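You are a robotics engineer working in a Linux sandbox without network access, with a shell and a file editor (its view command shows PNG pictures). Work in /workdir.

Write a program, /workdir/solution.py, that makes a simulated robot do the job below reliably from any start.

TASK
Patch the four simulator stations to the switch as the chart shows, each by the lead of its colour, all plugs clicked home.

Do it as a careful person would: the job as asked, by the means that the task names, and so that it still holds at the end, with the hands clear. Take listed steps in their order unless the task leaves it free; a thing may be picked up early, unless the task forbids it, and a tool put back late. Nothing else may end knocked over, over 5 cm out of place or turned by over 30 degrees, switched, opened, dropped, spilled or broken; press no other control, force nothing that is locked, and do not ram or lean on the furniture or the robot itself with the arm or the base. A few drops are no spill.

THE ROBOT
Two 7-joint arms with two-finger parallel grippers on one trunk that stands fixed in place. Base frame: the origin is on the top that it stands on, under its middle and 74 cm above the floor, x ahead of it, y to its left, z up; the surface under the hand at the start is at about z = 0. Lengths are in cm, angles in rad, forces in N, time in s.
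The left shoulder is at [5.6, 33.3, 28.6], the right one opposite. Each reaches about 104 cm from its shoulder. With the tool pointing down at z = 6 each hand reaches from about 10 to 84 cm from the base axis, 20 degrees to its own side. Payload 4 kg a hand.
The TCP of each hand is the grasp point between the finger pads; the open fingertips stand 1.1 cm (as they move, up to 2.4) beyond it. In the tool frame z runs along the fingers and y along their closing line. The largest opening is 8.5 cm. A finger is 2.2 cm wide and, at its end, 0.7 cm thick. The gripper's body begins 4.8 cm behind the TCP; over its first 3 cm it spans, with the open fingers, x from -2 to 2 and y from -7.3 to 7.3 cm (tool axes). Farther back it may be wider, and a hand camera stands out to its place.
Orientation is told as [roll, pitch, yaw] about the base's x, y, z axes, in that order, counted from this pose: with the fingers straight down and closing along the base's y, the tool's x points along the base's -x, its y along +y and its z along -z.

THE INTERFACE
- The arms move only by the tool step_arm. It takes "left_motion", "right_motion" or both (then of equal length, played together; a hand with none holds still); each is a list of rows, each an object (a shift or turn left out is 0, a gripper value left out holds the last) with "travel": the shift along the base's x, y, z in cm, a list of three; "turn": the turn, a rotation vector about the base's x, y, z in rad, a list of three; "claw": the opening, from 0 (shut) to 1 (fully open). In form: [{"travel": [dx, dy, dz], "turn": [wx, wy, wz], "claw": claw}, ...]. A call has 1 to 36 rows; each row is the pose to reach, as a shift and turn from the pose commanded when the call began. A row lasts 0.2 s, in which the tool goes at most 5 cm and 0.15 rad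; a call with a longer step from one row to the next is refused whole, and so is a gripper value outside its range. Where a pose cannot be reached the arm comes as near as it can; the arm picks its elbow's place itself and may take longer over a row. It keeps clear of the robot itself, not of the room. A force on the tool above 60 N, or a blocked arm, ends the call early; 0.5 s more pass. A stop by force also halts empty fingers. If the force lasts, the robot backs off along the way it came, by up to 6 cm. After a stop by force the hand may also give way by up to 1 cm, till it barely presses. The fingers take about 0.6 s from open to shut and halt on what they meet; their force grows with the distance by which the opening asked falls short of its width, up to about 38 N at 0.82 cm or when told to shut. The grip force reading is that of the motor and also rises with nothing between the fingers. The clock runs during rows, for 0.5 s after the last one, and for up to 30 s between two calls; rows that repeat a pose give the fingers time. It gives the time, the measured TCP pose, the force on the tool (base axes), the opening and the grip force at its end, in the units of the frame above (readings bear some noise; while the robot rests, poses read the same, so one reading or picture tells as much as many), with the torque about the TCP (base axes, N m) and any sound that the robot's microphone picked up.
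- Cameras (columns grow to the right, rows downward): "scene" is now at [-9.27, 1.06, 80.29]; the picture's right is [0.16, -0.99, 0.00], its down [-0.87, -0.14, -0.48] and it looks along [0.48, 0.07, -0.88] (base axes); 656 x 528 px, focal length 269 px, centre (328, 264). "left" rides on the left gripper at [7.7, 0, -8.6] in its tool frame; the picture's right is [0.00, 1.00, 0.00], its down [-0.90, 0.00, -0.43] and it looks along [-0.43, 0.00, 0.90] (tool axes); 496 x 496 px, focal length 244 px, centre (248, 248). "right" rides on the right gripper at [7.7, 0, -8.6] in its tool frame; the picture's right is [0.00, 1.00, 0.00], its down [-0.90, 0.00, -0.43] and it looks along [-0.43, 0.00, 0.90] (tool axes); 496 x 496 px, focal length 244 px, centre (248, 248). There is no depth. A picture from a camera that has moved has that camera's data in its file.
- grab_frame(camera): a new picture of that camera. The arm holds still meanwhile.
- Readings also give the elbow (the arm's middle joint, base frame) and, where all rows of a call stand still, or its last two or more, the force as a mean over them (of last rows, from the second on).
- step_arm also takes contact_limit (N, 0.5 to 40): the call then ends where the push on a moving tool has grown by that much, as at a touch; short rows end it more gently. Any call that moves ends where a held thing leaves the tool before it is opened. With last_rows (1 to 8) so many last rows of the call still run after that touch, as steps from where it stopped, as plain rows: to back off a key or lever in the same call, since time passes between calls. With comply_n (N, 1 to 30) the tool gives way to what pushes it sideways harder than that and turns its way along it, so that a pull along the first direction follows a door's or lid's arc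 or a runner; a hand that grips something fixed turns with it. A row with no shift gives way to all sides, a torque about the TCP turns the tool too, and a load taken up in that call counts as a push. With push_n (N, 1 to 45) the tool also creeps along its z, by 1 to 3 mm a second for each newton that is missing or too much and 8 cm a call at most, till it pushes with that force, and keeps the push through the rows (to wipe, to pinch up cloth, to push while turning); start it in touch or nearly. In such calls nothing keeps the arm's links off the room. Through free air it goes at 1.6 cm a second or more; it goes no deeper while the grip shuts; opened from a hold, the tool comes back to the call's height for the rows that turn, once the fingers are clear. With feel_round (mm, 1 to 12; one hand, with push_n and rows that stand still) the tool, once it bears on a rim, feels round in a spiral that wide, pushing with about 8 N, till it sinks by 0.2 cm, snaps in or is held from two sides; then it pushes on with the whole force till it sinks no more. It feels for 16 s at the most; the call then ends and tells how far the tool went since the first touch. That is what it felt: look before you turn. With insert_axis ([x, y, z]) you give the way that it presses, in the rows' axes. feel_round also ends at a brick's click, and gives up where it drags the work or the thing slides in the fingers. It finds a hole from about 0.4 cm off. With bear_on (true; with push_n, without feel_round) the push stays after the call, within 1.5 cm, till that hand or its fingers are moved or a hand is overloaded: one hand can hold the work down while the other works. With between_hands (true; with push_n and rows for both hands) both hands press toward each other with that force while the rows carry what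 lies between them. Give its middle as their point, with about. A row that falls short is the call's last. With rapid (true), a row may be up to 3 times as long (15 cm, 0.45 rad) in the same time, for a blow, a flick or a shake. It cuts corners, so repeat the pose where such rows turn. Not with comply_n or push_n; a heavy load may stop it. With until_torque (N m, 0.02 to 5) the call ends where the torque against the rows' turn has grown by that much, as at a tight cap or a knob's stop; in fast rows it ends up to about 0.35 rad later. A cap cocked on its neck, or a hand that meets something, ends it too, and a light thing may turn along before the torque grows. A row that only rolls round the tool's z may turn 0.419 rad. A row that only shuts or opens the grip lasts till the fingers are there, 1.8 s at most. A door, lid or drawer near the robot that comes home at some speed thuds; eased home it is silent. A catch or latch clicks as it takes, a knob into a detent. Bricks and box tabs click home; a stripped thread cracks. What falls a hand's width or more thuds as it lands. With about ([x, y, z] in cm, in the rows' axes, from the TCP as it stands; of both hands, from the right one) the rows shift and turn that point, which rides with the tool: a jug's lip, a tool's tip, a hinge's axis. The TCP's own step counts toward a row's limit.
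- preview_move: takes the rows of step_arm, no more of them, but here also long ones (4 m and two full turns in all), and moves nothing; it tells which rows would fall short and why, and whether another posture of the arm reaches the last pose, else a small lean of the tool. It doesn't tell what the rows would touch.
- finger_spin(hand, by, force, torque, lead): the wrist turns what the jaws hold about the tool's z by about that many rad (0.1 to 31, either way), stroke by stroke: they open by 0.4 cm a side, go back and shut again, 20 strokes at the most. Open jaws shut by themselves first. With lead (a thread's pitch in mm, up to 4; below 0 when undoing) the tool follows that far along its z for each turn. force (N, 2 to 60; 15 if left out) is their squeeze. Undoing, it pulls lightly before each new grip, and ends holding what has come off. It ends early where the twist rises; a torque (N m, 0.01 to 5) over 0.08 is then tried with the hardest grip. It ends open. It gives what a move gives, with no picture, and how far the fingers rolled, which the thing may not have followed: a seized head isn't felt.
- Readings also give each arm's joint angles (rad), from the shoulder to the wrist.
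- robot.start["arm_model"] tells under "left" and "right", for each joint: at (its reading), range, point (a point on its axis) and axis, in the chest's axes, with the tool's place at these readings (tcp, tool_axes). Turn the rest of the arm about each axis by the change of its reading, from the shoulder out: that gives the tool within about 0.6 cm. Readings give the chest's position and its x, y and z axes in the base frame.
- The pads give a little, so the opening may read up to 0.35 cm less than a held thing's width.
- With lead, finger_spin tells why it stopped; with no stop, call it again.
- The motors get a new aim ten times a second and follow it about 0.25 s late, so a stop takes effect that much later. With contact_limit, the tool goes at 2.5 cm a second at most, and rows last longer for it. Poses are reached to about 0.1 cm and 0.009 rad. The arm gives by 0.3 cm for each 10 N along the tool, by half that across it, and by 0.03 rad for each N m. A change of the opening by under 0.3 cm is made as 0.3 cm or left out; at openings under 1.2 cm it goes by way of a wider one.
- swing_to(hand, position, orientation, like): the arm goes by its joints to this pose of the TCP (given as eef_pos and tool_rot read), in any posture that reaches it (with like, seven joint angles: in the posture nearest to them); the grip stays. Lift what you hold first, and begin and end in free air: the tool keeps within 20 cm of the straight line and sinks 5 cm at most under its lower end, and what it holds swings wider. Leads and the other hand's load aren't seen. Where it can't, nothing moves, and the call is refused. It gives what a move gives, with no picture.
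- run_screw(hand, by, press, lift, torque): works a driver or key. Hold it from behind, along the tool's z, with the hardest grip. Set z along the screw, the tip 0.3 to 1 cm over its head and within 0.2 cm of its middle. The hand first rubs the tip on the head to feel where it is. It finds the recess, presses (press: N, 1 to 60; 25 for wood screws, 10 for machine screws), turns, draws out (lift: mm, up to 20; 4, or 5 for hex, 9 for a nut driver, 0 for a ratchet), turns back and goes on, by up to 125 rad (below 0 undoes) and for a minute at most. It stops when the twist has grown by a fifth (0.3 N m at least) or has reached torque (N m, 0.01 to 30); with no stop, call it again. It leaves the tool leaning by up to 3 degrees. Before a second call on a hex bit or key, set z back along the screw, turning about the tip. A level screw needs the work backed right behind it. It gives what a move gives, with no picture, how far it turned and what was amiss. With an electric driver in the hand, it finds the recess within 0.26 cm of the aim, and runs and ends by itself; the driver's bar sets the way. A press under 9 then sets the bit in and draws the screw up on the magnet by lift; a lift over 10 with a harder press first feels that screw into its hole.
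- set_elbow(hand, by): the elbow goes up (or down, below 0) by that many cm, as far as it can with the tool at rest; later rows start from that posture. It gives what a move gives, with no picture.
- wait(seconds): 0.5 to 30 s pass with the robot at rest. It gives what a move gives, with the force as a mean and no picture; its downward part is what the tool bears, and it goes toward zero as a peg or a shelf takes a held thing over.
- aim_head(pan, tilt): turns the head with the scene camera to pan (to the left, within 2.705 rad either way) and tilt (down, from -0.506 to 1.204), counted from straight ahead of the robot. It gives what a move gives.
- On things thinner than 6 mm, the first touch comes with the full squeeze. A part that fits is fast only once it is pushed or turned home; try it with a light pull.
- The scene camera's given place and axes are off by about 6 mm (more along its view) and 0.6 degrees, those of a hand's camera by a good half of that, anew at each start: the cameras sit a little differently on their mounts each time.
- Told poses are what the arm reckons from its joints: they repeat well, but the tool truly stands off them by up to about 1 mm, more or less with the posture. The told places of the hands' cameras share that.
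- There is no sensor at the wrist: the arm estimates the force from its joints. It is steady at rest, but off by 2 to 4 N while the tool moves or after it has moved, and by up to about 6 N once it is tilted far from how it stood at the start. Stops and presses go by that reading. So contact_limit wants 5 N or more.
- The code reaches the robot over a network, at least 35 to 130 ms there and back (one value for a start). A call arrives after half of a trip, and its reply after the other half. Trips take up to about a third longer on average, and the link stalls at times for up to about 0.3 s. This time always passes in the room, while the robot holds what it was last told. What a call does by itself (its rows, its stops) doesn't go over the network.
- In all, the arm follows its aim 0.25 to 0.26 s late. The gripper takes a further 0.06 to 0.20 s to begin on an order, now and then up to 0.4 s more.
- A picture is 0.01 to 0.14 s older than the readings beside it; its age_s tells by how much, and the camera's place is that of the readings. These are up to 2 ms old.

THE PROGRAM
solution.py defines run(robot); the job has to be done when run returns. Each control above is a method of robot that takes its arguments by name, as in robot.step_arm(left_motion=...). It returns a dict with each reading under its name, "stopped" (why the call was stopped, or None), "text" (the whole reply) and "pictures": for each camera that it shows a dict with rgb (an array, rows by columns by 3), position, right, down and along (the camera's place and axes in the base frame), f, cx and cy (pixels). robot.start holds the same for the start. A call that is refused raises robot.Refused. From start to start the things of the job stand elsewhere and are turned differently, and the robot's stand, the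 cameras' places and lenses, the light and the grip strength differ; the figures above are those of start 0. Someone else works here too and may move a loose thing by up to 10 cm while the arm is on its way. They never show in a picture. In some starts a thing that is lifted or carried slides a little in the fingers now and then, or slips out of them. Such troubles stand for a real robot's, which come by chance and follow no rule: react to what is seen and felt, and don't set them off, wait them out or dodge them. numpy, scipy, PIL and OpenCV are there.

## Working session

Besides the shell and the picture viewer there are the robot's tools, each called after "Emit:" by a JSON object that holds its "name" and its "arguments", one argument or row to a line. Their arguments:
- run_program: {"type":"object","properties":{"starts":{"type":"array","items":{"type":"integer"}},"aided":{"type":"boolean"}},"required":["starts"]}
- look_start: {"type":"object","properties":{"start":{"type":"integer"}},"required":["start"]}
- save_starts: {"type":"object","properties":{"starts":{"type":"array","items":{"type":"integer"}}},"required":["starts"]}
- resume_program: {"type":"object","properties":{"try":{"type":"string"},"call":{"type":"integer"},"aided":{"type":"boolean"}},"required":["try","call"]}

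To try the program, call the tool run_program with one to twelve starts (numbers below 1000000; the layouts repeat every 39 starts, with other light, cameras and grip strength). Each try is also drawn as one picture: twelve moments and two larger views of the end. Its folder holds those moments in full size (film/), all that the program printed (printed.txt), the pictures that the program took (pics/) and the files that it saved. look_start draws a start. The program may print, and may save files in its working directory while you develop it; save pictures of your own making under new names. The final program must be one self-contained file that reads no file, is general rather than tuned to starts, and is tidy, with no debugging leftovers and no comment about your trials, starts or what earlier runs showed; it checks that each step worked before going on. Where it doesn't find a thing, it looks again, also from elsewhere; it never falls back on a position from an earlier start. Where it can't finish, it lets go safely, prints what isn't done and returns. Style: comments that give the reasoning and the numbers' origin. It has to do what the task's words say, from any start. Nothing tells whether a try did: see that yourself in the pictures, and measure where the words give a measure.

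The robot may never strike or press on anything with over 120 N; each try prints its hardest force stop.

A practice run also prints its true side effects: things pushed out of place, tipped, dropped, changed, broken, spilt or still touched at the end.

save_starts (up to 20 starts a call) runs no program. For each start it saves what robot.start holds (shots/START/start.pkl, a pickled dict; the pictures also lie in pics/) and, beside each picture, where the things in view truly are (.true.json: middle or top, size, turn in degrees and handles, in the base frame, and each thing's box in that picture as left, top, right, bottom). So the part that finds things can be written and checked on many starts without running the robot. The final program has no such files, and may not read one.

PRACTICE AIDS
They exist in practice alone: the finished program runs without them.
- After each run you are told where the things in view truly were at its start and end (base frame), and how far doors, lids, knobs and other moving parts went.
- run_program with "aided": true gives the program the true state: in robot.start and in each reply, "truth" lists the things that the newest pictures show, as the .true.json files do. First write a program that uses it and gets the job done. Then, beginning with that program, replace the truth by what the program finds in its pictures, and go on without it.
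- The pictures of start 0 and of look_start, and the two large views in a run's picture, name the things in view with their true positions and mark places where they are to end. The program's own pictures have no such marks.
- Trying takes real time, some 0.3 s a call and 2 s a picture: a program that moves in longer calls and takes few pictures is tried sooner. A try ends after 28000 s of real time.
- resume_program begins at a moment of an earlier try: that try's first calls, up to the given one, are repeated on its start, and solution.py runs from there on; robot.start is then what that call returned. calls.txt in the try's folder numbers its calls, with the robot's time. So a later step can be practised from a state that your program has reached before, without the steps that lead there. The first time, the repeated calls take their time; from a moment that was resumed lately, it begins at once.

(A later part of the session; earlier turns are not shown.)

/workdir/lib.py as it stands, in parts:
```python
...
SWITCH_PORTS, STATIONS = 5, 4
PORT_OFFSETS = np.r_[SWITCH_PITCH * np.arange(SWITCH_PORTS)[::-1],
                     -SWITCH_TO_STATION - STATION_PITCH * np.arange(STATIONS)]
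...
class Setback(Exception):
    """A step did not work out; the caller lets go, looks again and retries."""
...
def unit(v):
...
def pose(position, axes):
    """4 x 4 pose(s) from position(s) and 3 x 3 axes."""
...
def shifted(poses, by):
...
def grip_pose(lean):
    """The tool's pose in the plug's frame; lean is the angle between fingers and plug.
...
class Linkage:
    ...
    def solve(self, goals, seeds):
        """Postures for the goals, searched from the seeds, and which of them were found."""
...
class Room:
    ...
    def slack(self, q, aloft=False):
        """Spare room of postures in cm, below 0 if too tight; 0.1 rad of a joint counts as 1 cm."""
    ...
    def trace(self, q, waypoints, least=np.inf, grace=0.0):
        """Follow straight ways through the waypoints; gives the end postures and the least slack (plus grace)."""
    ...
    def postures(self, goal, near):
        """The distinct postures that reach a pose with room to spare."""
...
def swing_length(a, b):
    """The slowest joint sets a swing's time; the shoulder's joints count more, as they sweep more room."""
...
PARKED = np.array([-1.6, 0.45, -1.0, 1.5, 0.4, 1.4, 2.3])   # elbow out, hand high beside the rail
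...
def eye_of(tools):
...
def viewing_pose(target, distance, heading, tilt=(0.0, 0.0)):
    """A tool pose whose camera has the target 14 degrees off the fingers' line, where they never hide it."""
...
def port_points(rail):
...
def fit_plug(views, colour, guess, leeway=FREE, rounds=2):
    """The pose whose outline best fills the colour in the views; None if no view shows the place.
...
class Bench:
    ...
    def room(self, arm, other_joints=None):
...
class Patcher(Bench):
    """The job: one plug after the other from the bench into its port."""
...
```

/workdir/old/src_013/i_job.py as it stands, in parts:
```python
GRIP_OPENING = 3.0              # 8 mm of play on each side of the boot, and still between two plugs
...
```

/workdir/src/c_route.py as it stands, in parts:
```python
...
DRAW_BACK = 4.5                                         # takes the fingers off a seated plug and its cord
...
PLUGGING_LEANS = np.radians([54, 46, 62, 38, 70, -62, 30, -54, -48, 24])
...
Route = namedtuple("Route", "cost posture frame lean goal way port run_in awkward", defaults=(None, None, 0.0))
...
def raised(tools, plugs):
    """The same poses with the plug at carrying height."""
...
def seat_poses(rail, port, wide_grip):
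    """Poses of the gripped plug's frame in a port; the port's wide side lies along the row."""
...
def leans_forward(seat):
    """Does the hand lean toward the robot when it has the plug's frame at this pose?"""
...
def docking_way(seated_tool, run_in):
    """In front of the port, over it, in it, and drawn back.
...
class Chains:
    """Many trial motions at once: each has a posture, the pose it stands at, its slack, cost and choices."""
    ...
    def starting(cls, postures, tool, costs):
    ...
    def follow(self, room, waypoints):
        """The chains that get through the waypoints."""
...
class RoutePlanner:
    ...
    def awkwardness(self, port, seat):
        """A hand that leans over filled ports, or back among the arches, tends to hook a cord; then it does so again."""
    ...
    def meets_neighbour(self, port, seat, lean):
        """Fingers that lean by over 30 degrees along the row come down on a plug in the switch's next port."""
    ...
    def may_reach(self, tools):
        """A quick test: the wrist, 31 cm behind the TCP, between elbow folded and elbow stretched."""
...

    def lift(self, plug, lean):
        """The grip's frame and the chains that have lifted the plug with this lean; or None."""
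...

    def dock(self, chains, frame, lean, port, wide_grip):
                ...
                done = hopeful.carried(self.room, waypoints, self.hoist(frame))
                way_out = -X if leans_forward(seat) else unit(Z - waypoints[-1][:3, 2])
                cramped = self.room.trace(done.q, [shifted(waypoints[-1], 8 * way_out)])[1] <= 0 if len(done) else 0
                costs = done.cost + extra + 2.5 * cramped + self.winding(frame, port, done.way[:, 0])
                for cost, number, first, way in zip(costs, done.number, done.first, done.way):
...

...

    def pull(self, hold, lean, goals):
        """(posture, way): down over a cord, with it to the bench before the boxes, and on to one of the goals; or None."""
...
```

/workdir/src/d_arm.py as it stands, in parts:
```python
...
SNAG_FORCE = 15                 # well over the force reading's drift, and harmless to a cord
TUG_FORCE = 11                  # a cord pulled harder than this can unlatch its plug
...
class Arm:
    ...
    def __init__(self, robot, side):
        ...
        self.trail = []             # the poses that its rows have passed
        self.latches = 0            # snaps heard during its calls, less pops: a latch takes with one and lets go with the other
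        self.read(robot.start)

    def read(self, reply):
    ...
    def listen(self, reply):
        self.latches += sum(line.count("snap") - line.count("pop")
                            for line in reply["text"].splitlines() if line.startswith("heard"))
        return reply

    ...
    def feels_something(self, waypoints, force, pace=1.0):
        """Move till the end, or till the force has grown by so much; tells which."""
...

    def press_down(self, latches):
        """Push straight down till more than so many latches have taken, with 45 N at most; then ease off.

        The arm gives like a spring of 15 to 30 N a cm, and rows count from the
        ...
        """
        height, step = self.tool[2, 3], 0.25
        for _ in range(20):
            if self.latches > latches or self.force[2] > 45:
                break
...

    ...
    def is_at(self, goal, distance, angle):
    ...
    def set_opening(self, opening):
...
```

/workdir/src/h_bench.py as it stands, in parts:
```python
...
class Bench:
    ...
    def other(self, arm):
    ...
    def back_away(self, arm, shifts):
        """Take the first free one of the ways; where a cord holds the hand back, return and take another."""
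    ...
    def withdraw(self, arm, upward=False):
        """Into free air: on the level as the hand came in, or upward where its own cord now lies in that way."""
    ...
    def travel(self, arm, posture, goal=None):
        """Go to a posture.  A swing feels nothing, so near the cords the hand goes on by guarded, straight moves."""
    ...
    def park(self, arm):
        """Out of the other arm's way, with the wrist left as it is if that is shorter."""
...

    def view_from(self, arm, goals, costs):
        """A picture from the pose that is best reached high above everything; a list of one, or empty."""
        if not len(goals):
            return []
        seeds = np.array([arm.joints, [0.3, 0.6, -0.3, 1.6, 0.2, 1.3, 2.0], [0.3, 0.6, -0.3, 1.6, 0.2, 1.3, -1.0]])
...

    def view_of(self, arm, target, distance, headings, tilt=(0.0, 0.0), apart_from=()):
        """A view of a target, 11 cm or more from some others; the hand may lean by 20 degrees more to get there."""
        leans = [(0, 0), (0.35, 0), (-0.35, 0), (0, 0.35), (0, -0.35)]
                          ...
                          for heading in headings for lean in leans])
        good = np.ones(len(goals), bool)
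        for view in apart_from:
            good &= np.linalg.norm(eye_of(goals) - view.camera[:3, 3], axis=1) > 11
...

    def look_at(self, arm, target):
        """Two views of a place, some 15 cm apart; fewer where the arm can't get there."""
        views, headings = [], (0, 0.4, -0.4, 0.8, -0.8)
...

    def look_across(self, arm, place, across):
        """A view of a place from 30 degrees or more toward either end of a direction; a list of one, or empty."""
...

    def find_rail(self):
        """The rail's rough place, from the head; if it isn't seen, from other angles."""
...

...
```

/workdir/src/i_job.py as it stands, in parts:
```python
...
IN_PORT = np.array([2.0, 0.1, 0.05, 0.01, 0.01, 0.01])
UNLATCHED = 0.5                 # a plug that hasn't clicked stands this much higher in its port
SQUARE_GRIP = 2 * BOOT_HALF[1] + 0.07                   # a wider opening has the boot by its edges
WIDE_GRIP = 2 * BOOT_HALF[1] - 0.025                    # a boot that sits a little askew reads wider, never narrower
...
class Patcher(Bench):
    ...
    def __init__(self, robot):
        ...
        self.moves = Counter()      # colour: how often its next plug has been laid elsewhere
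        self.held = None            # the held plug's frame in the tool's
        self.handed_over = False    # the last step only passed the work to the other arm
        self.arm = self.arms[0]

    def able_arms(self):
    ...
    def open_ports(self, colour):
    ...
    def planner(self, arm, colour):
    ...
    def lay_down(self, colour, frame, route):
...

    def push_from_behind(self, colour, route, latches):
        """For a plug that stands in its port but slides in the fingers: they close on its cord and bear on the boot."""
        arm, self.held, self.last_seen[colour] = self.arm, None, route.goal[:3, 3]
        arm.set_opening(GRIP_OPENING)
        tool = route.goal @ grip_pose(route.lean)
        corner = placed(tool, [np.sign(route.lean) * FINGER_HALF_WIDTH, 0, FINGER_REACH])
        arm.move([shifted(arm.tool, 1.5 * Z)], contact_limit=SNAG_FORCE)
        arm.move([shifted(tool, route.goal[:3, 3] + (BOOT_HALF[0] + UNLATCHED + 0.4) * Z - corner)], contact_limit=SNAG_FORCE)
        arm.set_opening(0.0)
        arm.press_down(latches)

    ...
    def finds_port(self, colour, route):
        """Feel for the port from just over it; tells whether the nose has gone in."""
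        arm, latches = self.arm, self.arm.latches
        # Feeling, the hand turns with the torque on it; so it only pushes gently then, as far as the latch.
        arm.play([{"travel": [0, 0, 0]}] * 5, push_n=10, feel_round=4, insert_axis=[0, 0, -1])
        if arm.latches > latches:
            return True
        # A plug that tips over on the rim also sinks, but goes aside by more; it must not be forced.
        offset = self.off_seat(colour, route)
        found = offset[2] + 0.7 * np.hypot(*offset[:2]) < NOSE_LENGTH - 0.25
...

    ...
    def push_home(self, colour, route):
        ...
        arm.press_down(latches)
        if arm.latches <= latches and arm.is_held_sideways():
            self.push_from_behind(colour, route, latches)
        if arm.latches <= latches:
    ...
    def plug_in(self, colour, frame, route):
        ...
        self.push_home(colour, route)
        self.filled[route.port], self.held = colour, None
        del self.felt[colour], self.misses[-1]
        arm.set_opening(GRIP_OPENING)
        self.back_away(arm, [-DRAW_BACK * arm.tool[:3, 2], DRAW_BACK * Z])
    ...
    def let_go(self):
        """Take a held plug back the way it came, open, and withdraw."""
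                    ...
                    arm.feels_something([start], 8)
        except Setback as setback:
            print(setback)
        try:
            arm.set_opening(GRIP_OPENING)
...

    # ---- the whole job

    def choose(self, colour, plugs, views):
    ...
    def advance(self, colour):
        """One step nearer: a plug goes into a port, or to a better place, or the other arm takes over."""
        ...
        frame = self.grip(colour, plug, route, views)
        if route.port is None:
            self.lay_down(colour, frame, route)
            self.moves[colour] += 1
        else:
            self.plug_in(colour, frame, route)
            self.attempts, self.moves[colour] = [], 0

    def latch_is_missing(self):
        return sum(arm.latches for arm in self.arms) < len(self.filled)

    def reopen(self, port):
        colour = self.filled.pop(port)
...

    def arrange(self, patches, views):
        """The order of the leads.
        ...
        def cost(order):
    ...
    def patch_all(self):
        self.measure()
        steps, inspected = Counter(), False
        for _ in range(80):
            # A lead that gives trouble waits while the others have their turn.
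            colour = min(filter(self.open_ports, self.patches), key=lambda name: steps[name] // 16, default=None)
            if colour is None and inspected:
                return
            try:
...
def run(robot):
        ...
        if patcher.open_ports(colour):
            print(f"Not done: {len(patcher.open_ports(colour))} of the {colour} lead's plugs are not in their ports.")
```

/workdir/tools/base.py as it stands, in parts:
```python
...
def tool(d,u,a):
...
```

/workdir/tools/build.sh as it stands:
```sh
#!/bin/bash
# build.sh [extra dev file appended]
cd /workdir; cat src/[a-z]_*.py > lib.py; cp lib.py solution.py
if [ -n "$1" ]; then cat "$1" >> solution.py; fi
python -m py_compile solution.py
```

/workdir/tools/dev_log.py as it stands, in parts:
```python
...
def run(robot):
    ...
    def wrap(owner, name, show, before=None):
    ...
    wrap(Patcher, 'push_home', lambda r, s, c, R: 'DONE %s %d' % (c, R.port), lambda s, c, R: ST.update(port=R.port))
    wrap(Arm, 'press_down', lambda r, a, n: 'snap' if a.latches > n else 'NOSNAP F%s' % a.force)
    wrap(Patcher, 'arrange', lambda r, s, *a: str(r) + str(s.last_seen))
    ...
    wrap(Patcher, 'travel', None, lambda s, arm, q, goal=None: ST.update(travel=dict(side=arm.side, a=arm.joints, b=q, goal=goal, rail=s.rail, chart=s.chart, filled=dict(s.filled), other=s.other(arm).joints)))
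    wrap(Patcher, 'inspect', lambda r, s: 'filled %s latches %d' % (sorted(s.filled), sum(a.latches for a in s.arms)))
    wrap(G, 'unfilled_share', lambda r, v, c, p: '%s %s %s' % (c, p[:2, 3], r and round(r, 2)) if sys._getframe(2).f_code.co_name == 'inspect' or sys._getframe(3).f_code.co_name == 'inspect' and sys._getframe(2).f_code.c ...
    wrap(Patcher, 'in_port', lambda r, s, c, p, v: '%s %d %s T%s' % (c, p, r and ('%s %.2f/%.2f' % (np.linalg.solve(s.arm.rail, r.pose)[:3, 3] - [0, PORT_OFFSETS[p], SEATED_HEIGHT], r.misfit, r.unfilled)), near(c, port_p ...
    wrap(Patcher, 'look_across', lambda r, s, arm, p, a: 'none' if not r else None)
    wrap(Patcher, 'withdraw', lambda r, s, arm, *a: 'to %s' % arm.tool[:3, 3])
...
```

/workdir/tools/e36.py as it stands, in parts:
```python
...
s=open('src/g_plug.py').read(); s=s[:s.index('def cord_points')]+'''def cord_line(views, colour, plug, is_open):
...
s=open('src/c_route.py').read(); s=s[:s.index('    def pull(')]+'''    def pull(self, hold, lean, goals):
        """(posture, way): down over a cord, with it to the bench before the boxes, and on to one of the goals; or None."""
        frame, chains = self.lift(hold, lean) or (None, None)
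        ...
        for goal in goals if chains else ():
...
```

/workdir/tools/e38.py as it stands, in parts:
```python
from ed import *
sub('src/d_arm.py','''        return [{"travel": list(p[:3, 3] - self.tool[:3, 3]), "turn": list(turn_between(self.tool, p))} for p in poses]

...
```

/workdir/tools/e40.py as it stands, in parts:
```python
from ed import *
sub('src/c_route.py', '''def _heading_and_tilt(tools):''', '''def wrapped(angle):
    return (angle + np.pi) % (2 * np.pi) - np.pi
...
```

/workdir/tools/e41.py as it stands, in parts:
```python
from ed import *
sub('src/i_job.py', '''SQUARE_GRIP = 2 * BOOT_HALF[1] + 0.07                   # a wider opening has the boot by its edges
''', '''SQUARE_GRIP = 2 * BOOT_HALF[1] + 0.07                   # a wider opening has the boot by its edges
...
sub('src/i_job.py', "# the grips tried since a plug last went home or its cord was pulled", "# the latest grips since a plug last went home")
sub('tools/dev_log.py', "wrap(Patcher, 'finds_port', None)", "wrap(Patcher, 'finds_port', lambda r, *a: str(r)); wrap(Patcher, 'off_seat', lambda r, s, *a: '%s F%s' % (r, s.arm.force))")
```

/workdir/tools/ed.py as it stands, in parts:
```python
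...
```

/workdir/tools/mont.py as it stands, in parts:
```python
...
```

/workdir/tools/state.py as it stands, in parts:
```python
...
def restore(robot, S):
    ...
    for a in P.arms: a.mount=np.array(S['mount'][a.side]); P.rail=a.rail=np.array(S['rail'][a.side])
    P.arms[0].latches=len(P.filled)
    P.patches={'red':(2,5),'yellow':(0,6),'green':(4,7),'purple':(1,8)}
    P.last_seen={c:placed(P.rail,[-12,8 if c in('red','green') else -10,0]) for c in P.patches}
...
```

```bash
cd /workdir/tools; cat > lowview.py <<'EOF'
from vw import *
import time
class R: pass
def goals_of(place,side):
    tilts=[far*np.array([np.sin(a),-np.cos(a)]) for far in (0.8,1.0,1.2) for a in side*np.array([0.2,0.5])]
    spec=[(far,h,k) for far in (22,26,30) for h in np.arange(-3,4)*0.8 for k in range(len(tilts))]
    return np.array([viewing_pose(place,far,h,tilts[k]) for far,h,k in spec]),spec
for lay,(x,y) in {2:(36.7,11),8:(41.7,16),0:(41.7,11),13:(31.7,16),1:(41.7,21),31:(41.7,46)}.items():
    r=R(); r.start=pickle.load(open(f'/workdir/shots/{lay}/start.pkl','rb')); r.start['text']=''
    P=Patcher(r); P.rail=pose([x,y,0],np.eye(3)); P.filled={p:'red' for p in (0,1,2,4,5,6,7,8)}
    for ports in ([0,1,2,3,4],[5,6,7,8]):
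        place=port_points(P.rail)[ports].mean(0); line=f'{lay} {ports[0]}: '
        for arm in P.arms:
            for side in (1,-1):
                goals,spec=goals_of(place,side); s=eye_of(goals)-place; el=unit(s)[:,2]; good=(el>0.3)&(el<0.62)
                goals=goals[good]; spec=np.array(spec)[good]; s=s[good]; costs=0.2*np.linalg.norm(s,axis=1)+6*el[good]
                seeds=np.array([PARKED,[0.3,0.6,-0.3,1.6,0.2,1.3,2.0],[0.3,0.6,-0.3,1.6,0.2,1.3,-1.0]])
                G=np.repeat(goals,3,0); q,found=arm.linkage.solve(G,np.resize(seeds,(len(G),7))); sl=P.room(arm,PARKED).slack(q,aloft=True)
                ok=np.flatnonzero(found&(sl>0.5))
                if len(ok):
                    b=ok[np.argmin((np.repeat(costs,3)+swing_length(PARKED,q)-.5*np.minimum(sl,3))[ok])]//3
                    line+='| %s%+d n%d d%.0f h%.1f el%.0f az%.0f '%(arm.side[0],side,len(ok),spec[b][0],spec[b][1],np.degrees(np.arcsin(unit(s[b])[2])),np.degrees(np.arctan2(s[b][1],-s[b][0])))
                else: line+='| %s%+d none '%(arm.side[0],side)
        print(line)
EOF
time python lowview.py
```

```text
2 0: | r+1 n8 d26 h-0.8 el36 az3 | r-1 none | l+1 none | l-1 none 
2 5: | r+1 none | r-1 n25 d26 h0.0 el20 az22 | l+1 n23 d22 h-1.6 el24 az3 | l-1 none 
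8 0: | r+1 n36 d22 h1.6 el18 az-26 | r-1 none | l+1 n10 d26 h0.8 el19 az-33 | l-1 none 
8 5: | r+1 n9 d26 h0.8 el32 az-21 | r-1 n26 d26 h-0.8 el32 az21 | l+1 n26 d26 h0.8 el19 az-33 | l-1 n6 d26 h-0.8 el32 az21 
0 0: | r+1 n29 d22 h1.6 el18 az-26 | r-1 n3 d26 h-0.8 el32 az21 | l+1 n14 d26 h0.8 el19 az-33 | l-1 none 
0 5: | r+1 none | r-1 n38 d26 h-0.8 el19 az33 | l+1 n34 d22 h-1.6 el24 az3 | l-1 n11 d26 h-0.8 el32 az21 
13 0: | r+1 n8 d26 h0.8 el32 az-21 | r-1 none | l+1 none | l-1 none 
13 5: | r+1 none | r-1 n14 d26 h0.0 el20 az22 | l+1 n14 d26 h0.0 el20 az-22 | l-1 none 
1 0: | r+1 n27 d26 h0.8 el19 az-33 | r-1 none | l+1 none | l-1 none 
1 5: | r+1 n11 d26 h0.8 el32 az-21 | r-1 n34 d22 h1.6 el24 az-3 | l+1 n40 d26 h0.8 el19 az-33 | l-1 none 
31 0: | r+1 none | r-1 none | l+1 none | l-1 n72 d22 h-2.4 el25 az43 
31 5: | r+1 n25 d22 h2.4 el25 az-43 | r-1 none | l+1 none | l-1 none 
real	0m3.329s
user	0m3.087s
sys	0m0.263s
```

```bash
cd /workdir; for f in runs/042_*/log.txt; do awk -v f=$f '/off_seat/{s=s" "$0} /finds_port/{n=gsub(/off_seat/,"off_seat",s); if(n>1){print f, $5, s}; s=""} /SETBACK/{s=""}' $f; done | sed -E 's/ +[0-9.]+ #[0-9]+ v[0-9]+ off_seat//g; s/\([0-9.]+s\)//g; s/runs.042_//; s/.log.txt//' | cut -c1-200; grep -h "heard: snap" runs/042_*/log.txt | sed -E 's/.*F\[ *(\S+) +(\S+) +(\S+) *\].*/\3/' | sort -n | tr '\n' ' '; sed -n 60,94p src/b_plan.py
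```

```text
start100 False [-0.19  0.09  1.2 ] F[-0.7 -2.1 -1.3]  [-0.06 -0.03  1.26] F[-1.  -1.6 -0.3] 
start103 False [-0.12  0.38  0.9 ] F[0.3 1.7 0.7]  [-0.01  0.23  0.82] F[-1.7  3.6  1.8] 
start103 False [0.1  0.27 0.89] F[-1.3  1.7  1.6]  [0.03 0.2  0.84] F[-1.7  5.   0.9] 
start103 True [-0.44  0.13  0.75] F[0.5 1.3 4.6]  [-0.23  0.01  0.6 ] F[-7.7 -1.7 13.4] 
start132 True [ 0.06 -0.14  0.98] F[ 0.  -1.5 -1.2]  [ 0.06 -0.01  0.42] F[ 0.9 -0.7  0.6] 
2. 5.6 8.4 8.6 8.9 9. 9.4 9.8 9.9 10.1 10.1 10.5 10.7 10.9 11. 11.5 11.6 11.7 12. 12.6 12.7 12.7 12.7 12.9 13.2 13.2 13.2 13.2 13.2 13.3 13.4 13.4 13.5 13.8 14. 14.1 14.3 14.3 14.6 14.7 14.9 14.9 15.2 15.2 15.3 15.3 15.5 15.5 15.6 15.8 15.9 16.4 16.5 16.6 16.6 16.6 16.9 17.1 17.1 17.2 17.4 18.1 18.2 18.2 18.3 18.6 19. 19.2 19.4 20.2 20.8 21.1 21.1 21.4 21.5 21.6 21.7 21.9 22. 22.3 22.4 23.6 23.7 24.5 24.6 25.3 25.5 25.7 26.4 26.9 28.2 29.4 31.7 33.4 34.5 36.3         return (jac @ np.linalg.solve(gram, error[..., None]))[..., 0], np.linalg.norm(error, axis=1)

    def solve(self, goals, seeds):
        """Postures for the goals, searched from the seeds, and which of them were found."""
        q = seeds.copy()
        for _ in range(30):
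            change, error = self.step(q, goals, 2e-3)
            q += change / np.maximum(1, np.abs(change).max(1, keepdims=True) / 0.5)
            q[:, ::2] = (q[:, ::2] + np.pi) % (2 * np.pi) - np.pi
            q[:, 1::2] = np.clip(q[:, 1::2], self.low[1::2], self.high[1::2])
        return q, (error < 2e-3) & (q[:, 1] > -0.3)     # the mirrored shoulder adds only long swings

    def joint_slack(self, q):
        return np.minimum(q - self.low, self.high - q).min(1) - JOINT_MARGIN

    def balls(self, q):
        """Middles of the balls that cover the moving part of the arm (see BALL_RADII)."""
        tool, points, _ = self.forward(q)
        hand = HAND_BALLS[:, :3] @ np.swapaxes(tool[:, :3, :3], 1, 2) + tool[:, None, :3, 3]
        shoulder, elbow, wrist = points[:, 1], points[:, 3], points[:, 5]
        links = [wrist + s * (elbow - wrist) for s in (0, 0.25, 0.5, 0.75, 1)]
        links += [elbow + s * (shoulder - elbow) for s in (0.2, 0.4, 0.6)]
        return np.concatenate([hand, np.stack(links, 1)], 1)


def gap_to_balls(points, balls):
    squares = ((points ** 2).sum(-1)[..., None] - 2 * points @ balls[:, :3].T
               + (balls[:, :3] ** 2).sum(-1))
    return (np.sqrt(np.maximum(squares, 0)) - balls[:, 3]).min(-1)


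def _gap_to_box(points, low, high):
    excess = np.maximum(np.array(low) - points, points - np.array(high))
    return np.linalg.norm(np.maximum(excess, 0), axis=-1) + np.minimum(excess.max(-1), 0)
```

```bash
cd /workdir; cat > /tmp/e43.py <<'EOF'
from ed import *
import re
D='src/d_arm.py'; H='src/h_bench.py'; J='src/i_job.py'; C='src/c_route.py'
sub(D, '''        self.latches = 0            # snaps heard during its calls, less pops: a latch takes with one and lets go with the other
''','''        self.snaps = 0              # heard during its calls: a latch snaps as it takes
        self.heard_pop = False      # a plug pops as it leaves its port
''')
sub(D, '''        self.latches += sum(line.count("snap") - line.count("pop")
                            for line in reply["text"].splitlines() if line.startswith("heard"))
''','''        sounds = " ".join(line for line in reply["text"].splitlines() if line.startswith("heard"))
        self.snaps += sounds.count("snap")
        self.heard_pop |= "pop" in sounds
''')
sub(D, '''    def press_down(self, latches):
        """Push straight down till more than so many latches have taken, with 45 N at most; then ease off.
''','''    def press_down(self, force=45):
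        """Push straight down till a latch snaps or the force is reached; then ease off.
''')
sub(D, "        height, step = self.tool[2, 3], 0.25\n", "        height, step, snaps = self.tool[2, 3], 0.25, self.snaps\n")
sub(D, "if self.latches > latches or self.force[2] > 45:", "if self.snaps > snaps or self.force[2] > force:")

sub(H, '''    def view_from(self, arm, goals, costs):
        """A picture from the pose that is best reached high above everything; a list of one, or empty."""
        if not len(goals):
''','''    def view_from(self, arm, goals, costs, apart_from=()):
        """A picture from the pose best reached clear of everything, 11 cm or more from some views; a list of one, or empty."""
        for view in apart_from:
            apart = np.linalg.norm(eye_of(goals) - view.camera[:3, 3], axis=1) > 11
            goals, costs = goals[apart], costs[apart]
        if not len(goals):
''')
sub(H, '''"""A view of a target, 11 cm or more from some others; the hand may lean by 20 degrees more to get there."""''',
       '''"""A view of a target; the hand may lean by 20 degrees more to get there."""''')
cut(H, "        good = np.ones(len(goals), bool)\n", "\n    def look_at", 
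'''        return self.view_from(arm, goals, np.tile([0, 1, 1, 1, 1], len(headings)), apart_from)
''')
sub(H, "    def find_rail(self):", '''    def look_level(self, arm, place, apart_from):
        """A view of a place from the front and under 40 degrees over the level; a list of one, or empty."""
        tilts = [far * np.array([np.sin(angle), -np.cos(angle)]) for far in (0.7, 0.85, 1.0, 1.2) for angle in (-0.5, -0.2, 0.2, 0.5)]
        goals = np.array([viewing_pose(place, far, heading, tilt)
                          for far in (22, 26) for heading in 0.8 * np.arange(-3, 4) for tilt in tilts])
        sights = eye_of(goals) - place
        slopes = unit(sights)[:, 2]
        good = (slopes > 0.3) & (slopes < 0.65)
        return self.view_from(arm, goals[good], (0.25 * np.linalg.norm(sights, axis=1) + 8 * slopes)[good], apart_from)

    def find_rail(self):''')

sub(C, "    def pull(self, hold, lean, goals):", '''    def approach(self, seat, lean):
        """(posture, way): along the fingers to a plug that stands in a port; or None."""
        _, _, grasp, back = docking_way(seat @ grip_pose(lean), 0)
        q = self.room.postures(back, self.joints) if self.may_reach(grasp) else np.zeros((0, 7))
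        chains = Chains.starting(q, back, swing_length(self.joints, q))
        done = chains.follow(self.room, [grasp, back, shifted(back, -6 * X)]) if len(chains) else ()
        return (done.first[done.cost.argmin()], (back, grasp)) if len(done) else None

    def pull(self, hold, lean, goals):''')

sub(J, '''UNLATCHED = 0.5                 # a plug that hasn't clicked stands this much higher in its port
''','''FROM_FRONT = np.array([2.0, 0.3, 0.002, 0.01, 0.01, 0.1])      # one view can't tell how far off a plug stands
UNLATCHED = 0.5                 # a plug that hasn't clicked stands this much higher in its port
RAISED = 0.12                   # about three times the scatter of the heights that low views give
''')
sub(J, '''        self.held = None            # the held plug's frame in the tool's
''','''        self.raised = {}            # port: the offset of its plug from the seat, where that isn't quite home
        self.presses = Counter()    # port: how often its plug has been pressed again
        self.held = None            # the held plug's frame in the tool's
''')
s=open(J).read()
s=s.replace("arm, latches = self.arm, self.arm.latches","arm, snaps = self.arm, self.arm.snaps").replace("arm.latches > latches","arm.snaps > snaps").replace("arm.latches <= latches","arm.snaps == snaps")
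s=s.replace("arm.press_down(latches)","arm.press_down()").replace("(colour, route, latches)","(colour, route)").replace("def push_from_behind(self, colour, route, latches)","def push_from_behind(self, colour, route)")
open(J,'w').write(s)
sub(J, "        del self.felt[colour], self.misses[-1]\n", "        del self.felt[colour], self.misses[-1], self.presses[route.port]\n")
cut(J, "    def latch_is_missing(self):", "    def arrange(self", '')
sub(J, "    # ---- the whole job\n", '''    # ---- checking the plugged plugs

    def offsets_in(self, view, ports):
        """{port: its plug's offset from the seat, or None if the port is empty}, for the ports that a view shows."""
        offsets = {}
        for port in ports:
            seat = seat_poses(self.arm.rail, port, True)[0]
            fit = fit_plug([view], self.filled[port], shifted(seat, UNLATCHED / 2 * Z), FROM_FRONT)
            if fit:
                offsets[port] = (fit.pose - seat)[:3, 3] if fit.unfilled < 0.4 else None
        # The camera's error is the same for all of them, and most are home.
        level = np.median([0, *(offset[2] for offset in offsets.values() if offset is not None)])
        return {port: None if offset is None else offset - level * Z for port, offset in offsets.items()}

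    def sight_ports(self, ports):
        """What offsets_in gives for two views of neighbouring ports, as low as the arms can get them."""
        middle, views, sightings = port_points(self.rail)[ports].mean(0) + Z, [], []
        for low, arm in product((True, False), self.able_arms()):
            while len(views) < 2:
                new = self.look_level(arm, middle, views) if low else self.look_across(arm, middle, X)
                if not new:
                    break
                self.arm, views = arm, views + new
                sightings.append(self.offsets_in(new[0], [port for port in ports if port in self.filled]))
        return sightings

    def reopen(self, port):
        colour = self.filled.pop(port)
        self.last_seen[colour] = port_points(self.rail)[port] * [1, 1, 0] - 8 * X
        print(f"the {colour} plug has come out of its port")

    def inspect(self):
        """A tug on a cord can draw its plug up without a sound: all filled ports are looked at."""
        for arm in self.arms:
            arm.heard_pop = False
        groups = [list(range(SWITCH_PORTS)), list(range(SWITCH_PORTS, len(PORT_OFFSETS)))]
        for ports in sorted(groups, key=lambda ports: abs(port_points(self.rail)[ports, 1].mean() - self.arm.tool[1, 3])):
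            filled = [port for port in ports if port in self.filled]
            sightings = self.sight_ports(ports) if filled else []
            for port in filled:
                shown = [sighting[port] for sighting in sightings if port in sighting]
                offsets = [offset for offset in shown if offset is not None]
                offset = np.mean(offsets, 0) if offsets else 1.5 * RAISED * Z       # a hidden plug is pressed to be sure
                unlatched = offset[2] > 0.7 * UNLATCHED
                if (shown and not offsets) or (unlatched and self.presses[port] > 2):
                    self.reopen(port)
                elif unlatched or (offset[2] > RAISED and self.presses[port] < 2):      # its latch has some play
                    self.raised[port] = offset

    def press_again(self, port, offset):
        """Take a raised plug by its boot, from the front, and press it home; each time with another lean."""
        seat, leans = port_points(self.rail)[port], np.roll(PLUGGING_LEANS, -2 * self.presses[port])
        self.presses[port] += 1
        options = ((arm, self.planner(arm, self.filled[port]).approach(shifted(seat, offset + 0.15 * Z), lean))
                   for lean in leans for arm in self.able_arms() for seat in seat_poses(arm.rail, port, True)[:1])
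        arm, approach = next((option for option in options if option[1]), (None, None))
        if approach is None:
            raise Setback(f"neither arm can get at the raised {self.filled[port]} plug")
        self.arm, (posture, (back, grasp)) = arm, approach
        self.park(self.other(arm))
        self.travel(arm, posture, back)
        arm.feels_something([grasp], TUG_FORCE)
        if not arm.is_at(grasp, 0.8, 0.1):
            arm.feels_something([back], TUG_FORCE)
            raise Setback(f"the fingers met something before the raised {self.filled[port]} plug")
        arm.set_opening(0.0)
        if arm.opening > 1.0:
            arm.feels_something([shifted(arm.tool, -offset[1] * Y)], SNAG_FORCE)
            arm.press_down(40 if offset[2] > 0.7 * UNLATCHED else 20)
        self.release(upward=False)

    # ---- the whole job
''')
sub(J, "        seat, leans = port_points(self.rail)[port], np.roll(", "        leans = np.roll(")
sub(J, '''        arm.set_opening(GRIP_OPENING)
        self.back_away(arm, [-DRAW_BACK * arm.tool[:3, 2], DRAW_BACK * Z])
        self.withdraw(arm, upward=not leans_forward(route.goal))
''','''        self.release(upward=not leans_forward(route.goal))

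    def release(self, upward):
        """Take the fingers off a seated plug, and withdraw."""
        self.arm.set_opening(GRIP_OPENING)
        self.back_away(self.arm, [-DRAW_BACK * self.arm.tool[:3, 2], DRAW_BACK * Z])
        self.withdraw(self.arm, upward)
''')
sub(J, '''        if route.port is None:
            self.lay_down(colour, frame, route)
            self.moves[colour] += 1
        else:
            self.plug_in(colour, frame, route)
            self.attempts, self.moves[colour] = [], 0
''','''        try:
            if route.port is None:
                self.lay_down(colour, frame, route)
                self.moves[colour] += 1
            else:
                self.plug_in(colour, frame, route)
                self.attempts, self.moves[colour] = [], 0
        except Touch:                   # a caught cord stays caught, whatever the grip
            self.attempts.append(self.attempts[-1])
            raise
''')
cut(J, "            if colour is None and inspected:\n", "            except Setback as setback:\n                print(setback)\n                self.let_go()",
'''            try:
                if self.raised:
                    self.inspected = False
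                    self.press_again(*self.raised.popitem())
                elif any(arm.heard_pop for arm in self.arms) or (colour is None and not self.inspected):
                    self.inspect()
                    self.inspected = True
                elif colour is None:
                    return
                else:
                    steps[colour], self.inspected = steps[colour] + 1, False
                    self.advance(colour)
''')
sub(J, "        steps, inspected = Counter(), False\n", "        steps = Counter()\n")
sub(J, '''        self.held = None            # the held plug's frame in the tool's
''','''        self.inspected = False      # nothing has been touched since the filled ports were looked at
        self.held = None            # the held plug's frame in the tool's
''')
sub(J, '''            print(f"Not done: {len(patcher.open_ports(colour))} of the {colour} lead's plugs are not in their ports.")''',
'''            print(f"Not done: {len(patcher.open_ports(colour))} of the {colour} lead's plugs are not in their ports.")
    if patcher.filled and (patcher.raised or not patcher.inspected):
        print("Not done: the plugs in the ports have not all been seen to be home.")''')
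L='tools/dev_log.py'
sub(L, "wrap(Arm, 'press_down', lambda r, a, n: 'snap' if a.latches > n else 'NOSNAP F%s' % a.force)", "wrap(Arm, 'press_down', lambda r, a, *n: ('snap' if a.snaps > ST['snaps'] else 'NOSNAP F%s' % a.force) + ' sank %.2f' % (ST['z'] - a.tool[2, 3]), lambda a, *n: ST.update(snaps=a.snaps, z=a.tool[2, 3]))")
sub(L, "'filled %s latches %d' % (sorted(s.filled), sum(a.latches for a in s.arms)))", "'filled %s raised %s' % (sorted(s.filled), s.raised))\n    wrap(Patcher, 'offsets_in', lambda r, s, v, p: '%s el%.0f %s' % (s.arm.side, np.degrees(np.arcsin(unit(v.camera[:3, 3] - port_points(s.rail)[p].mean(0))[2])), {k: None if o is None else o[1:].round(2).tolist() for k, o in r.items()}))\n    wrap(Patcher, 'press_again', lambda r, s, p, o: 'PRESSED %d %s' % (p, o)); wrap(RoutePlanner, 'approach', lambda r, s, seat, lean: r and 'lean %.0f' % np.degrees(lean))")
cut(L, "    wrap(G, 'unfilled_share'", "    wrap(Patcher, 'look_across'", '')
sub('tools/state.py', "    P.arms[0].latches=len(P.filled)\n", "")
EOF
PYTHONPATH=tools python /tmp/e43.py; tools/build.sh; grep -n "latches" src/*.py tools/dev_log.py; cd tools; cat > appr.py <<'EOF'
from vw import *
class R: pass
for lay,(x,y) in {2:(36.7,11),8:(41.7,16),0:(41.7,11),13:(31.7,16),1:(41.7,21),31:(41.7,46)}.items():
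    r=R(); r.start=pickle.load(open(f'/workdir/shots/{lay}/start.pkl','rb')); r.start['text']=''
    P=Patcher(r); P.rail=pose([x,y,0],np.eye(3)); P.filled={p:'red' for p in (0,1,2,4,5,6,7,8)}; P.patches={'red':(2,5)}
    line=f'{lay}: '
    for port in P.filled:
        line+=f' | {port}'
        for arm in P.arms:
            line+=' '+arm.side[0]+''.join('+' if P.planner(arm,'red').approach(shifted(seat_poses(P.rail,port,True)[0],.3*Z),lean) else '.' for lean in PLUGGING_LEANS)
    print(line)
EOF
time python appr.py
```

```text
2:  | 0 r......+..+ l.......... | 1 r...++.+..+ l.......... | 2 r++++++++++ l.......... | 4 r++++++++++ l.........+ | 5 r...+..+..+ l...+..+..+ | 6 r...+..+..+ l...+..+..+ | 7 r...+..+..+ l.+.+..+.++ | 8 r.......... l++++++++++
8:  | 0 r......+..+ l.......... | 1 r......+..+ l.......... | 2 r...+..+..+ l.......... | 4 r++++++++++ l.......... | 5 r++++.+++++ l......+..+ | 6 r++.+..++++ l++.+..++++ | 7 r++.+..++++ l++.+..++++ | 8 r...+..+..+ l++++.+++++
0:  | 0 r...+..+..+ l.......... | 1 r.+.++.+..+ l.......... | 2 r++++++++++ l.......... | 4 r++++++++++ l......+..+ | 5 r++.+..++++ l++.+..++++ | 6 r++.+..++++ l++.+..++++ | 7 r...+..+..+ l++++.+++++ | 8 r.........+ l++++++++++
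13:  | 0 r.......... l.......... | 1 r.......... l.......... | 2 r....+.+..+ l.......... | 4 r++++++++++ l.......... | 5 r.+.+..+..+ l......+..+ | 6 r......+..+ l......+..+ | 7 r......+..+ l......+..+ | 8 r......+..+ l...+..+..+
1:  | 0 r......+..+ l.......... | 1 r......+..+ l.......... | 2 r......+..+ l.......... | 4 r.+.++.+..+ l.......... | 5 r++++++++++ l.........+ | 6 r++++.+++++ l...+..+..+ | 7 r++.+..++++ l++.+..++++ | 8 r++.+..++++ l++.+..++++
31:  | 0 r.......... l++++++++++ | 1 r.......... l......+..+ | 2 r.......... l.........+ | 4 r.......... l.......... | 5 r.......... l.......... | 6 r......+..+ l.......... | 7 r......+..+ l.......... | 8 r...+..+..+ l..........
real	0m15.087s
user	0m14.706s
sys	0m0.316s
```

```bash
cd /workdir; cat > /tmp/e44.py <<'EOF'
from ed import *
J='src/i_job.py'; C='src/c_route.py'
cut(C, "    def approach(self, seat, lean):", "    def pull(self, hold", '''    def to_seated(self, port, offset, lean):
        """The best Route along the fingers to a plug that stands in its port, so far off its seat; or None."""
        routes = []
        for seat in seat_poses(self.room.rail, port, True) + seat_poses(self.room.rail, port, False):
            frame, awkward = shifted(seat, offset), self.awkwardness(port, seat)
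            _, _, grasp, back = docking_way(frame @ grip_pose(lean), 0)
            q = self.room.postures(back, self.joints) if self.may_reach(grasp) and not self.meets_neighbour(port, seat, lean) else ()
            done = Chains.starting(q, back, 0.6 * swing_length(self.joints, q)).follow(self.room, [grasp, back]) if len(q) else ()
            if len(done):
                costs = done.cost + awkward + 2.5 * self.is_cramped(done.q, back, seat)
                routes.append(Route(costs.min(), done.first[costs.argmin()], frame, lean, seat, None, port, 0, awkward))
        return min(routes, key=lambda route: route.cost, default=None)

''')
sub(C, '''                way_out = -X if leans_forward(seat) else unit(Z - waypoints[-1][:3, 2])
                cramped = self.room.trace(done.q, [shifted(waypoints[-1], 8 * way_out)])[1] <= 0 if len(done) else 0
''','''                cramped = self.is_cramped(done.q, waypoints[-1], seat) if len(done) else 0
''')
sub(C, "    def lift(self, plug, lean):", '''    def is_cramped(self, postures, tool, seat):
        """For postures drawn back from a seat: is the hand's best way out from among the cords barred?"""
        way_out = -X if leans_forward(seat) else unit(Z - tool[:3, 2])
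        return self.room.trace(postures, [shifted(tool, 8 * way_out)])[1] <= 0

    def lift(self, plug, lean):''')
cut(J, "    def press_again(self, port, offset):", "        self.park(self.other(arm))\n        self.travel(arm, posture, back)", '''    def press_again(self, port, offset):
        """Take a raised plug by its boot and press it home; each time with another lean."""
        colour, unlatched, tried = self.filled[port], offset[2] > LATCH_PLAY, self.presses[port]
        options = [(route.cost + 0.3 * rank + 2.5 * (arm is not self.arm) + 5 * (lean in tried), arm, route)
                   for arm in self.able_arms() for rank, lean in enumerate(PLUGGING_LEANS)
                   for route in [self.planner(arm, colour).to_seated(port, offset + 0.15 * Z, lean)]
                   if route and (unlatched or not route.awkward)]
        _, arm, route = min(options, key=lambda option: option[0], default=(None, None, None))
        tried.append(route and route.lean)
        if route is None:
            raise Setback(f"neither arm can get at the raised {colour} plug")
        self.arm, (_, _, grasp, back) = arm, docking_way(route.frame @ grip_pose(route.lean), 0)
''')
sub(J, "self.travel(arm, posture, back)", "self.travel(arm, route.posture, back)")
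sub(J, "before the raised {self.filled[port]} plug", "before the raised {colour} plug")
sub(J, '''            arm.press_down(40 if offset[2] > 0.7 * UNLATCHED else 20)
        self.release(upward=False)
''','''            arm.press_down(40 if unlatched else 20)
        self.release(route.goal)
''')
sub(J, "self.release(upward=not leans_forward(route.goal))", "self.release(route.goal)")
sub(J, "def release(self, upward):", "def release(self, seat):")
sub(J, "self.withdraw(self.arm, upward)", "self.withdraw(self.arm, upward=not leans_forward(seat))")
sub(J, '''                unlatched = offset[2] > 0.7 * UNLATCHED
                if (shown and not offsets) or (unlatched and self.presses[port] > 2):
                    self.reopen(port)
                elif unlatched or (offset[2] > RAISED and self.presses[port] < 2):      # its latch has some play
''','''                unlatched, presses = offset[2] > LATCH_PLAY, len(self.presses[port])
                if (shown and not offsets) or (unlatched and presses > 2):
                    self.reopen(port)
                elif unlatched or (offset[2] > RAISED and presses < 2):
''')
sub(J, "RAISED = 0.12 ", "LATCH_PLAY = 0.33               # one that has clicked can be drawn up by this much\nRAISED = 0.12 ")
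sub(J, "        self.presses = Counter()    # port: how often its plug has been pressed again\n", "        self.presses = {}           # port: the leans with which its plug has been pressed again\n")
sub(J, "        del self.felt[colour], self.misses[-1], self.presses[route.port]\n", "        del self.felt[colour], self.misses[-1]\n")
sub(J, "        self.filled[route.port], self.held = colour, None\n", "        self.filled[route.port], self.presses[route.port], self.held = colour, [], None\n")
L='tools/dev_log.py'
sub(L, "wrap(RoutePlanner, 'approach', lambda r, s, seat, lean: r and 'lean %.0f' % np.degrees(lean))", "wrap(Patcher, 'release', lambda r, s, seat: 'seat%s z%s' % (seat[:2, 2].round(), s.arm.tool[:3, 2]))")
sub('tools/state.py', "    P.patches=", "    P.presses={p:[] for p in P.filled}\n    P.patches=")
EOF
PYTHONPATH=tools python /tmp/e44.py; tools/build.sh; cd tools; python - <<'EOF'
s=open('appr.py').read()
s=s.replace("''.join('+' if P.planner(arm,'red').approach(shifted(seat_poses(P.rail,port,True)[0],.3*Z),lean) else '.' for lean in PLUGGING_LEANS)","''.join(code(P.planner(arm,'red').to_seated(port,.3*Z,lean)) for lean in PLUGGING_LEANS)")
s=s.replace("class R: pass","class R: pass\ndef code(r):\n    if not r: return '.'\n    c={(-1,0):'F',(1,0):'B',(0,1):'L',(0,-1):'R'}[tuple(np.int_(r.goal[:2,2].round()))]\n    return c.lower() if r.awkward else c")
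open('appr.py','w').write(s)
EOF
time python appr.py; python state.py 042_start103 646 "P.patch_all_after()" ; cat x_resume.py | tail -3 | cut -c1-200
```

```text
2:  | 0 r...F..F..F lLLLLLLLLLL | 1 r.F.FF.F..F l......l..l | 2 rFFFFFFFFFF l...r..lrrl | 4 rFFFFFFFFFF l...l..FllF | 5 rFF.F..FFFF lFF.F..FFFF | 6 rFF.F..FFFF lFF.F..FFFF | 7 rrr.F..FrrF lFFFF.FFFFF | 8 rRRRR.RRRRR lFFFFFFFFFF
8:  | 0 r...F..F..F lLLLLLLLLLL | 1 r...F..F..F l......l..l | 2 r.F.F..FrFF l...r..lrrl | 4 rFFFFFFFFFF l...l..lrrF | 5 rFFFFFFFFFF l...F..FlrF | 6 rFFFFFFFFFF lFFFFFFFFFF | 7 rFFFFFFFFFF lFFFFFFFFFF | 8 rRRRF.RFRRF lFFFFFFFFFF
0:  | 0 r...F..F..F lLLLLLLLLLL | 1 r.F.FF.F.FF l......l..l | 2 rFFFFFFFFFF l...r..lrrF | 4 rFFFFFFFFFF l...l..FllF | 5 rFFFFFFFFFF lFFFFFFFFFF | 6 rFFFF.FFFFF lFFFF.FFFFF | 7 rrF.F..FrFF lFFFFFFFFFF | 8 rRRRR.RRRRF lFFFFFFFFFF
13:  | 0 r......r..F lLLLLLLLLLL | 1 r......F..F l......l..l | 2 r...rF.FrrF l...r..lrrl | 4 rFFFFFFFFFF l...r..lrrl | 5 rFF.F..FFFF l...r..FrrF | 6 r.F.F..F.rF lrF.F..FrrF | 7 r.F.F..FllF l.F.F..F.lF | 8 r...l.RFllF lFF.F..FFFF
1:  | 0 r...F..F..F lLLLLLLLLLL | 1 r...F..F..F l......l..l | 2 r...F..FrrF l...r..lrrl | 4 r.F.FF.FrFF l...l..lrrl | 5 rFFFFFFFFFF l...l..FrrF | 6 rFFFFFFFFFF lrF.F..FrrF | 7 rFFFFFFFFFF lFFFFFFFFFF | 8 rRFRFFRFRRF lFFFFFFFFFF
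31:  | 0 r.......... lLFFFFFFFFF | 1 r.......... l...F..F..F | 2 r.......rr. l...r..FrrF | 4 r...r..rrr. l...l..lrrF | 5 r...r..rrrr l...r..rrrr | 6 rrr.F..FrrF lrr.r..rrrr | 7 rrr.F..FrrF lrr.r..rrrr | 8 rRRRF.RFRRF lRRRR.RRRRR
def _run(robot):
    P=restore(robot,STATE)
    P.patch_all_after()
real	0m40.076s
user	0m39.333s
sys	0m0.537s
```

```bash
cd /workdir/tools; python state.py 042_start103 646 "P.measure=lambda:None; P.patch_all(); P.stand_clear()"; cat dev_log.py x_resume.py > x_both.py; cd ..; tools/build.sh tools/x_both.py
```

```text
(no output)
```

Emit:
{"name": "resume_program", "arguments": {
  "try": "042_start103",
  "call": 646,
  "aided": true
}}

```text
start 103: the program ran to its end; ended at 2210 s after 290 calls; force stops 0; side effects: none; picture: runs/043_start103/film.png
truly, at the start (base frame, cm): red patch lead middle [33.7, 22.9, 0.3]; red network plug middle [29.3, 10.0, 0.7], turned 170.0 degrees; red network plug middle [33.4, 9.2, 0.7], turned 170.0 degrees; yellow patch lead middle [32.3, -10.6, 0.3]; yellow network plug middle [30.3, 2.9, 0.7], turned 0.0 degrees; yellow network plug middle [34.5, 2.8, 0.7], turned -1.0 degrees; green patch lead middle [22.8, 29.8, 0.3]; green network plug middle [24.6, 16.3, 0.7], turned -164.0 degrees; green network plug middle [28.6, 17.5, 0.7], turned -164.0 degrees; purple patch lead middle [24.3, -4.3, 0.3]; purple network plug middle [17.0, 7.3, 0.7], turned 24.0 degrees; purple network plug middle [20.9, 9.0, 0.7], turned 24.0 degrees; patch chart middle [59.8, 8.9, 13.3], turned -90.0 degrees; orange cloth middle [34.7, -40.3, 1.9], its own corners [[27.6, -34.1, 2.8], [32.4, -40.0, 0.1], [30.6, -46.3, 0.1], [41.6, -33.2, 0.1]], 27% lying open
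truly, at the end (base frame, cm): red patch lead middle [41.1, 18.6, 6.4]; red network plug middle [41.7, 4.0, 6.8], turned 90.0 degrees; red network plug middle [41.7, 17.9, 6.8], turned 91.0 degrees; yellow patch lead middle [42.9, 10.3, 9.8]; yellow network plug middle [41.7, 24.6, 6.8], turned -90.0 degrees; yellow network plug middle [41.7, -1.8, 6.8], turned 90.0 degrees; green patch lead middle [39.8, 5.4, 6.9]; green network plug middle [41.7, -7.4, 6.8], turned 90.0 degrees; green network plug middle [41.6, 10.9, 6.9], turned 90.0 degrees; purple patch lead middle [45.9, 4.1, 12.9]; purple network plug middle [41.7, -13.0, 6.8], turned 90.0 degrees; purple network plug middle [41.7, 21.2, 6.8], turned 90.0 degrees; lens brush middle [29.9, -57.0, 4.8], turned -90.0 degrees; small spray bottle middle [36.6, -57.0, 5.0], turned -90.0 degrees; air duster can middle [23.3, -57.0, 5.0], turned -90.0 degrees; teal caddy middle [33.3, -72.5, 1.4], turned -90.0 degrees
2209.6 #290 v67 END filled [0, 1, 2, 4, 5, 6, 7, 8] setbacks 4
```

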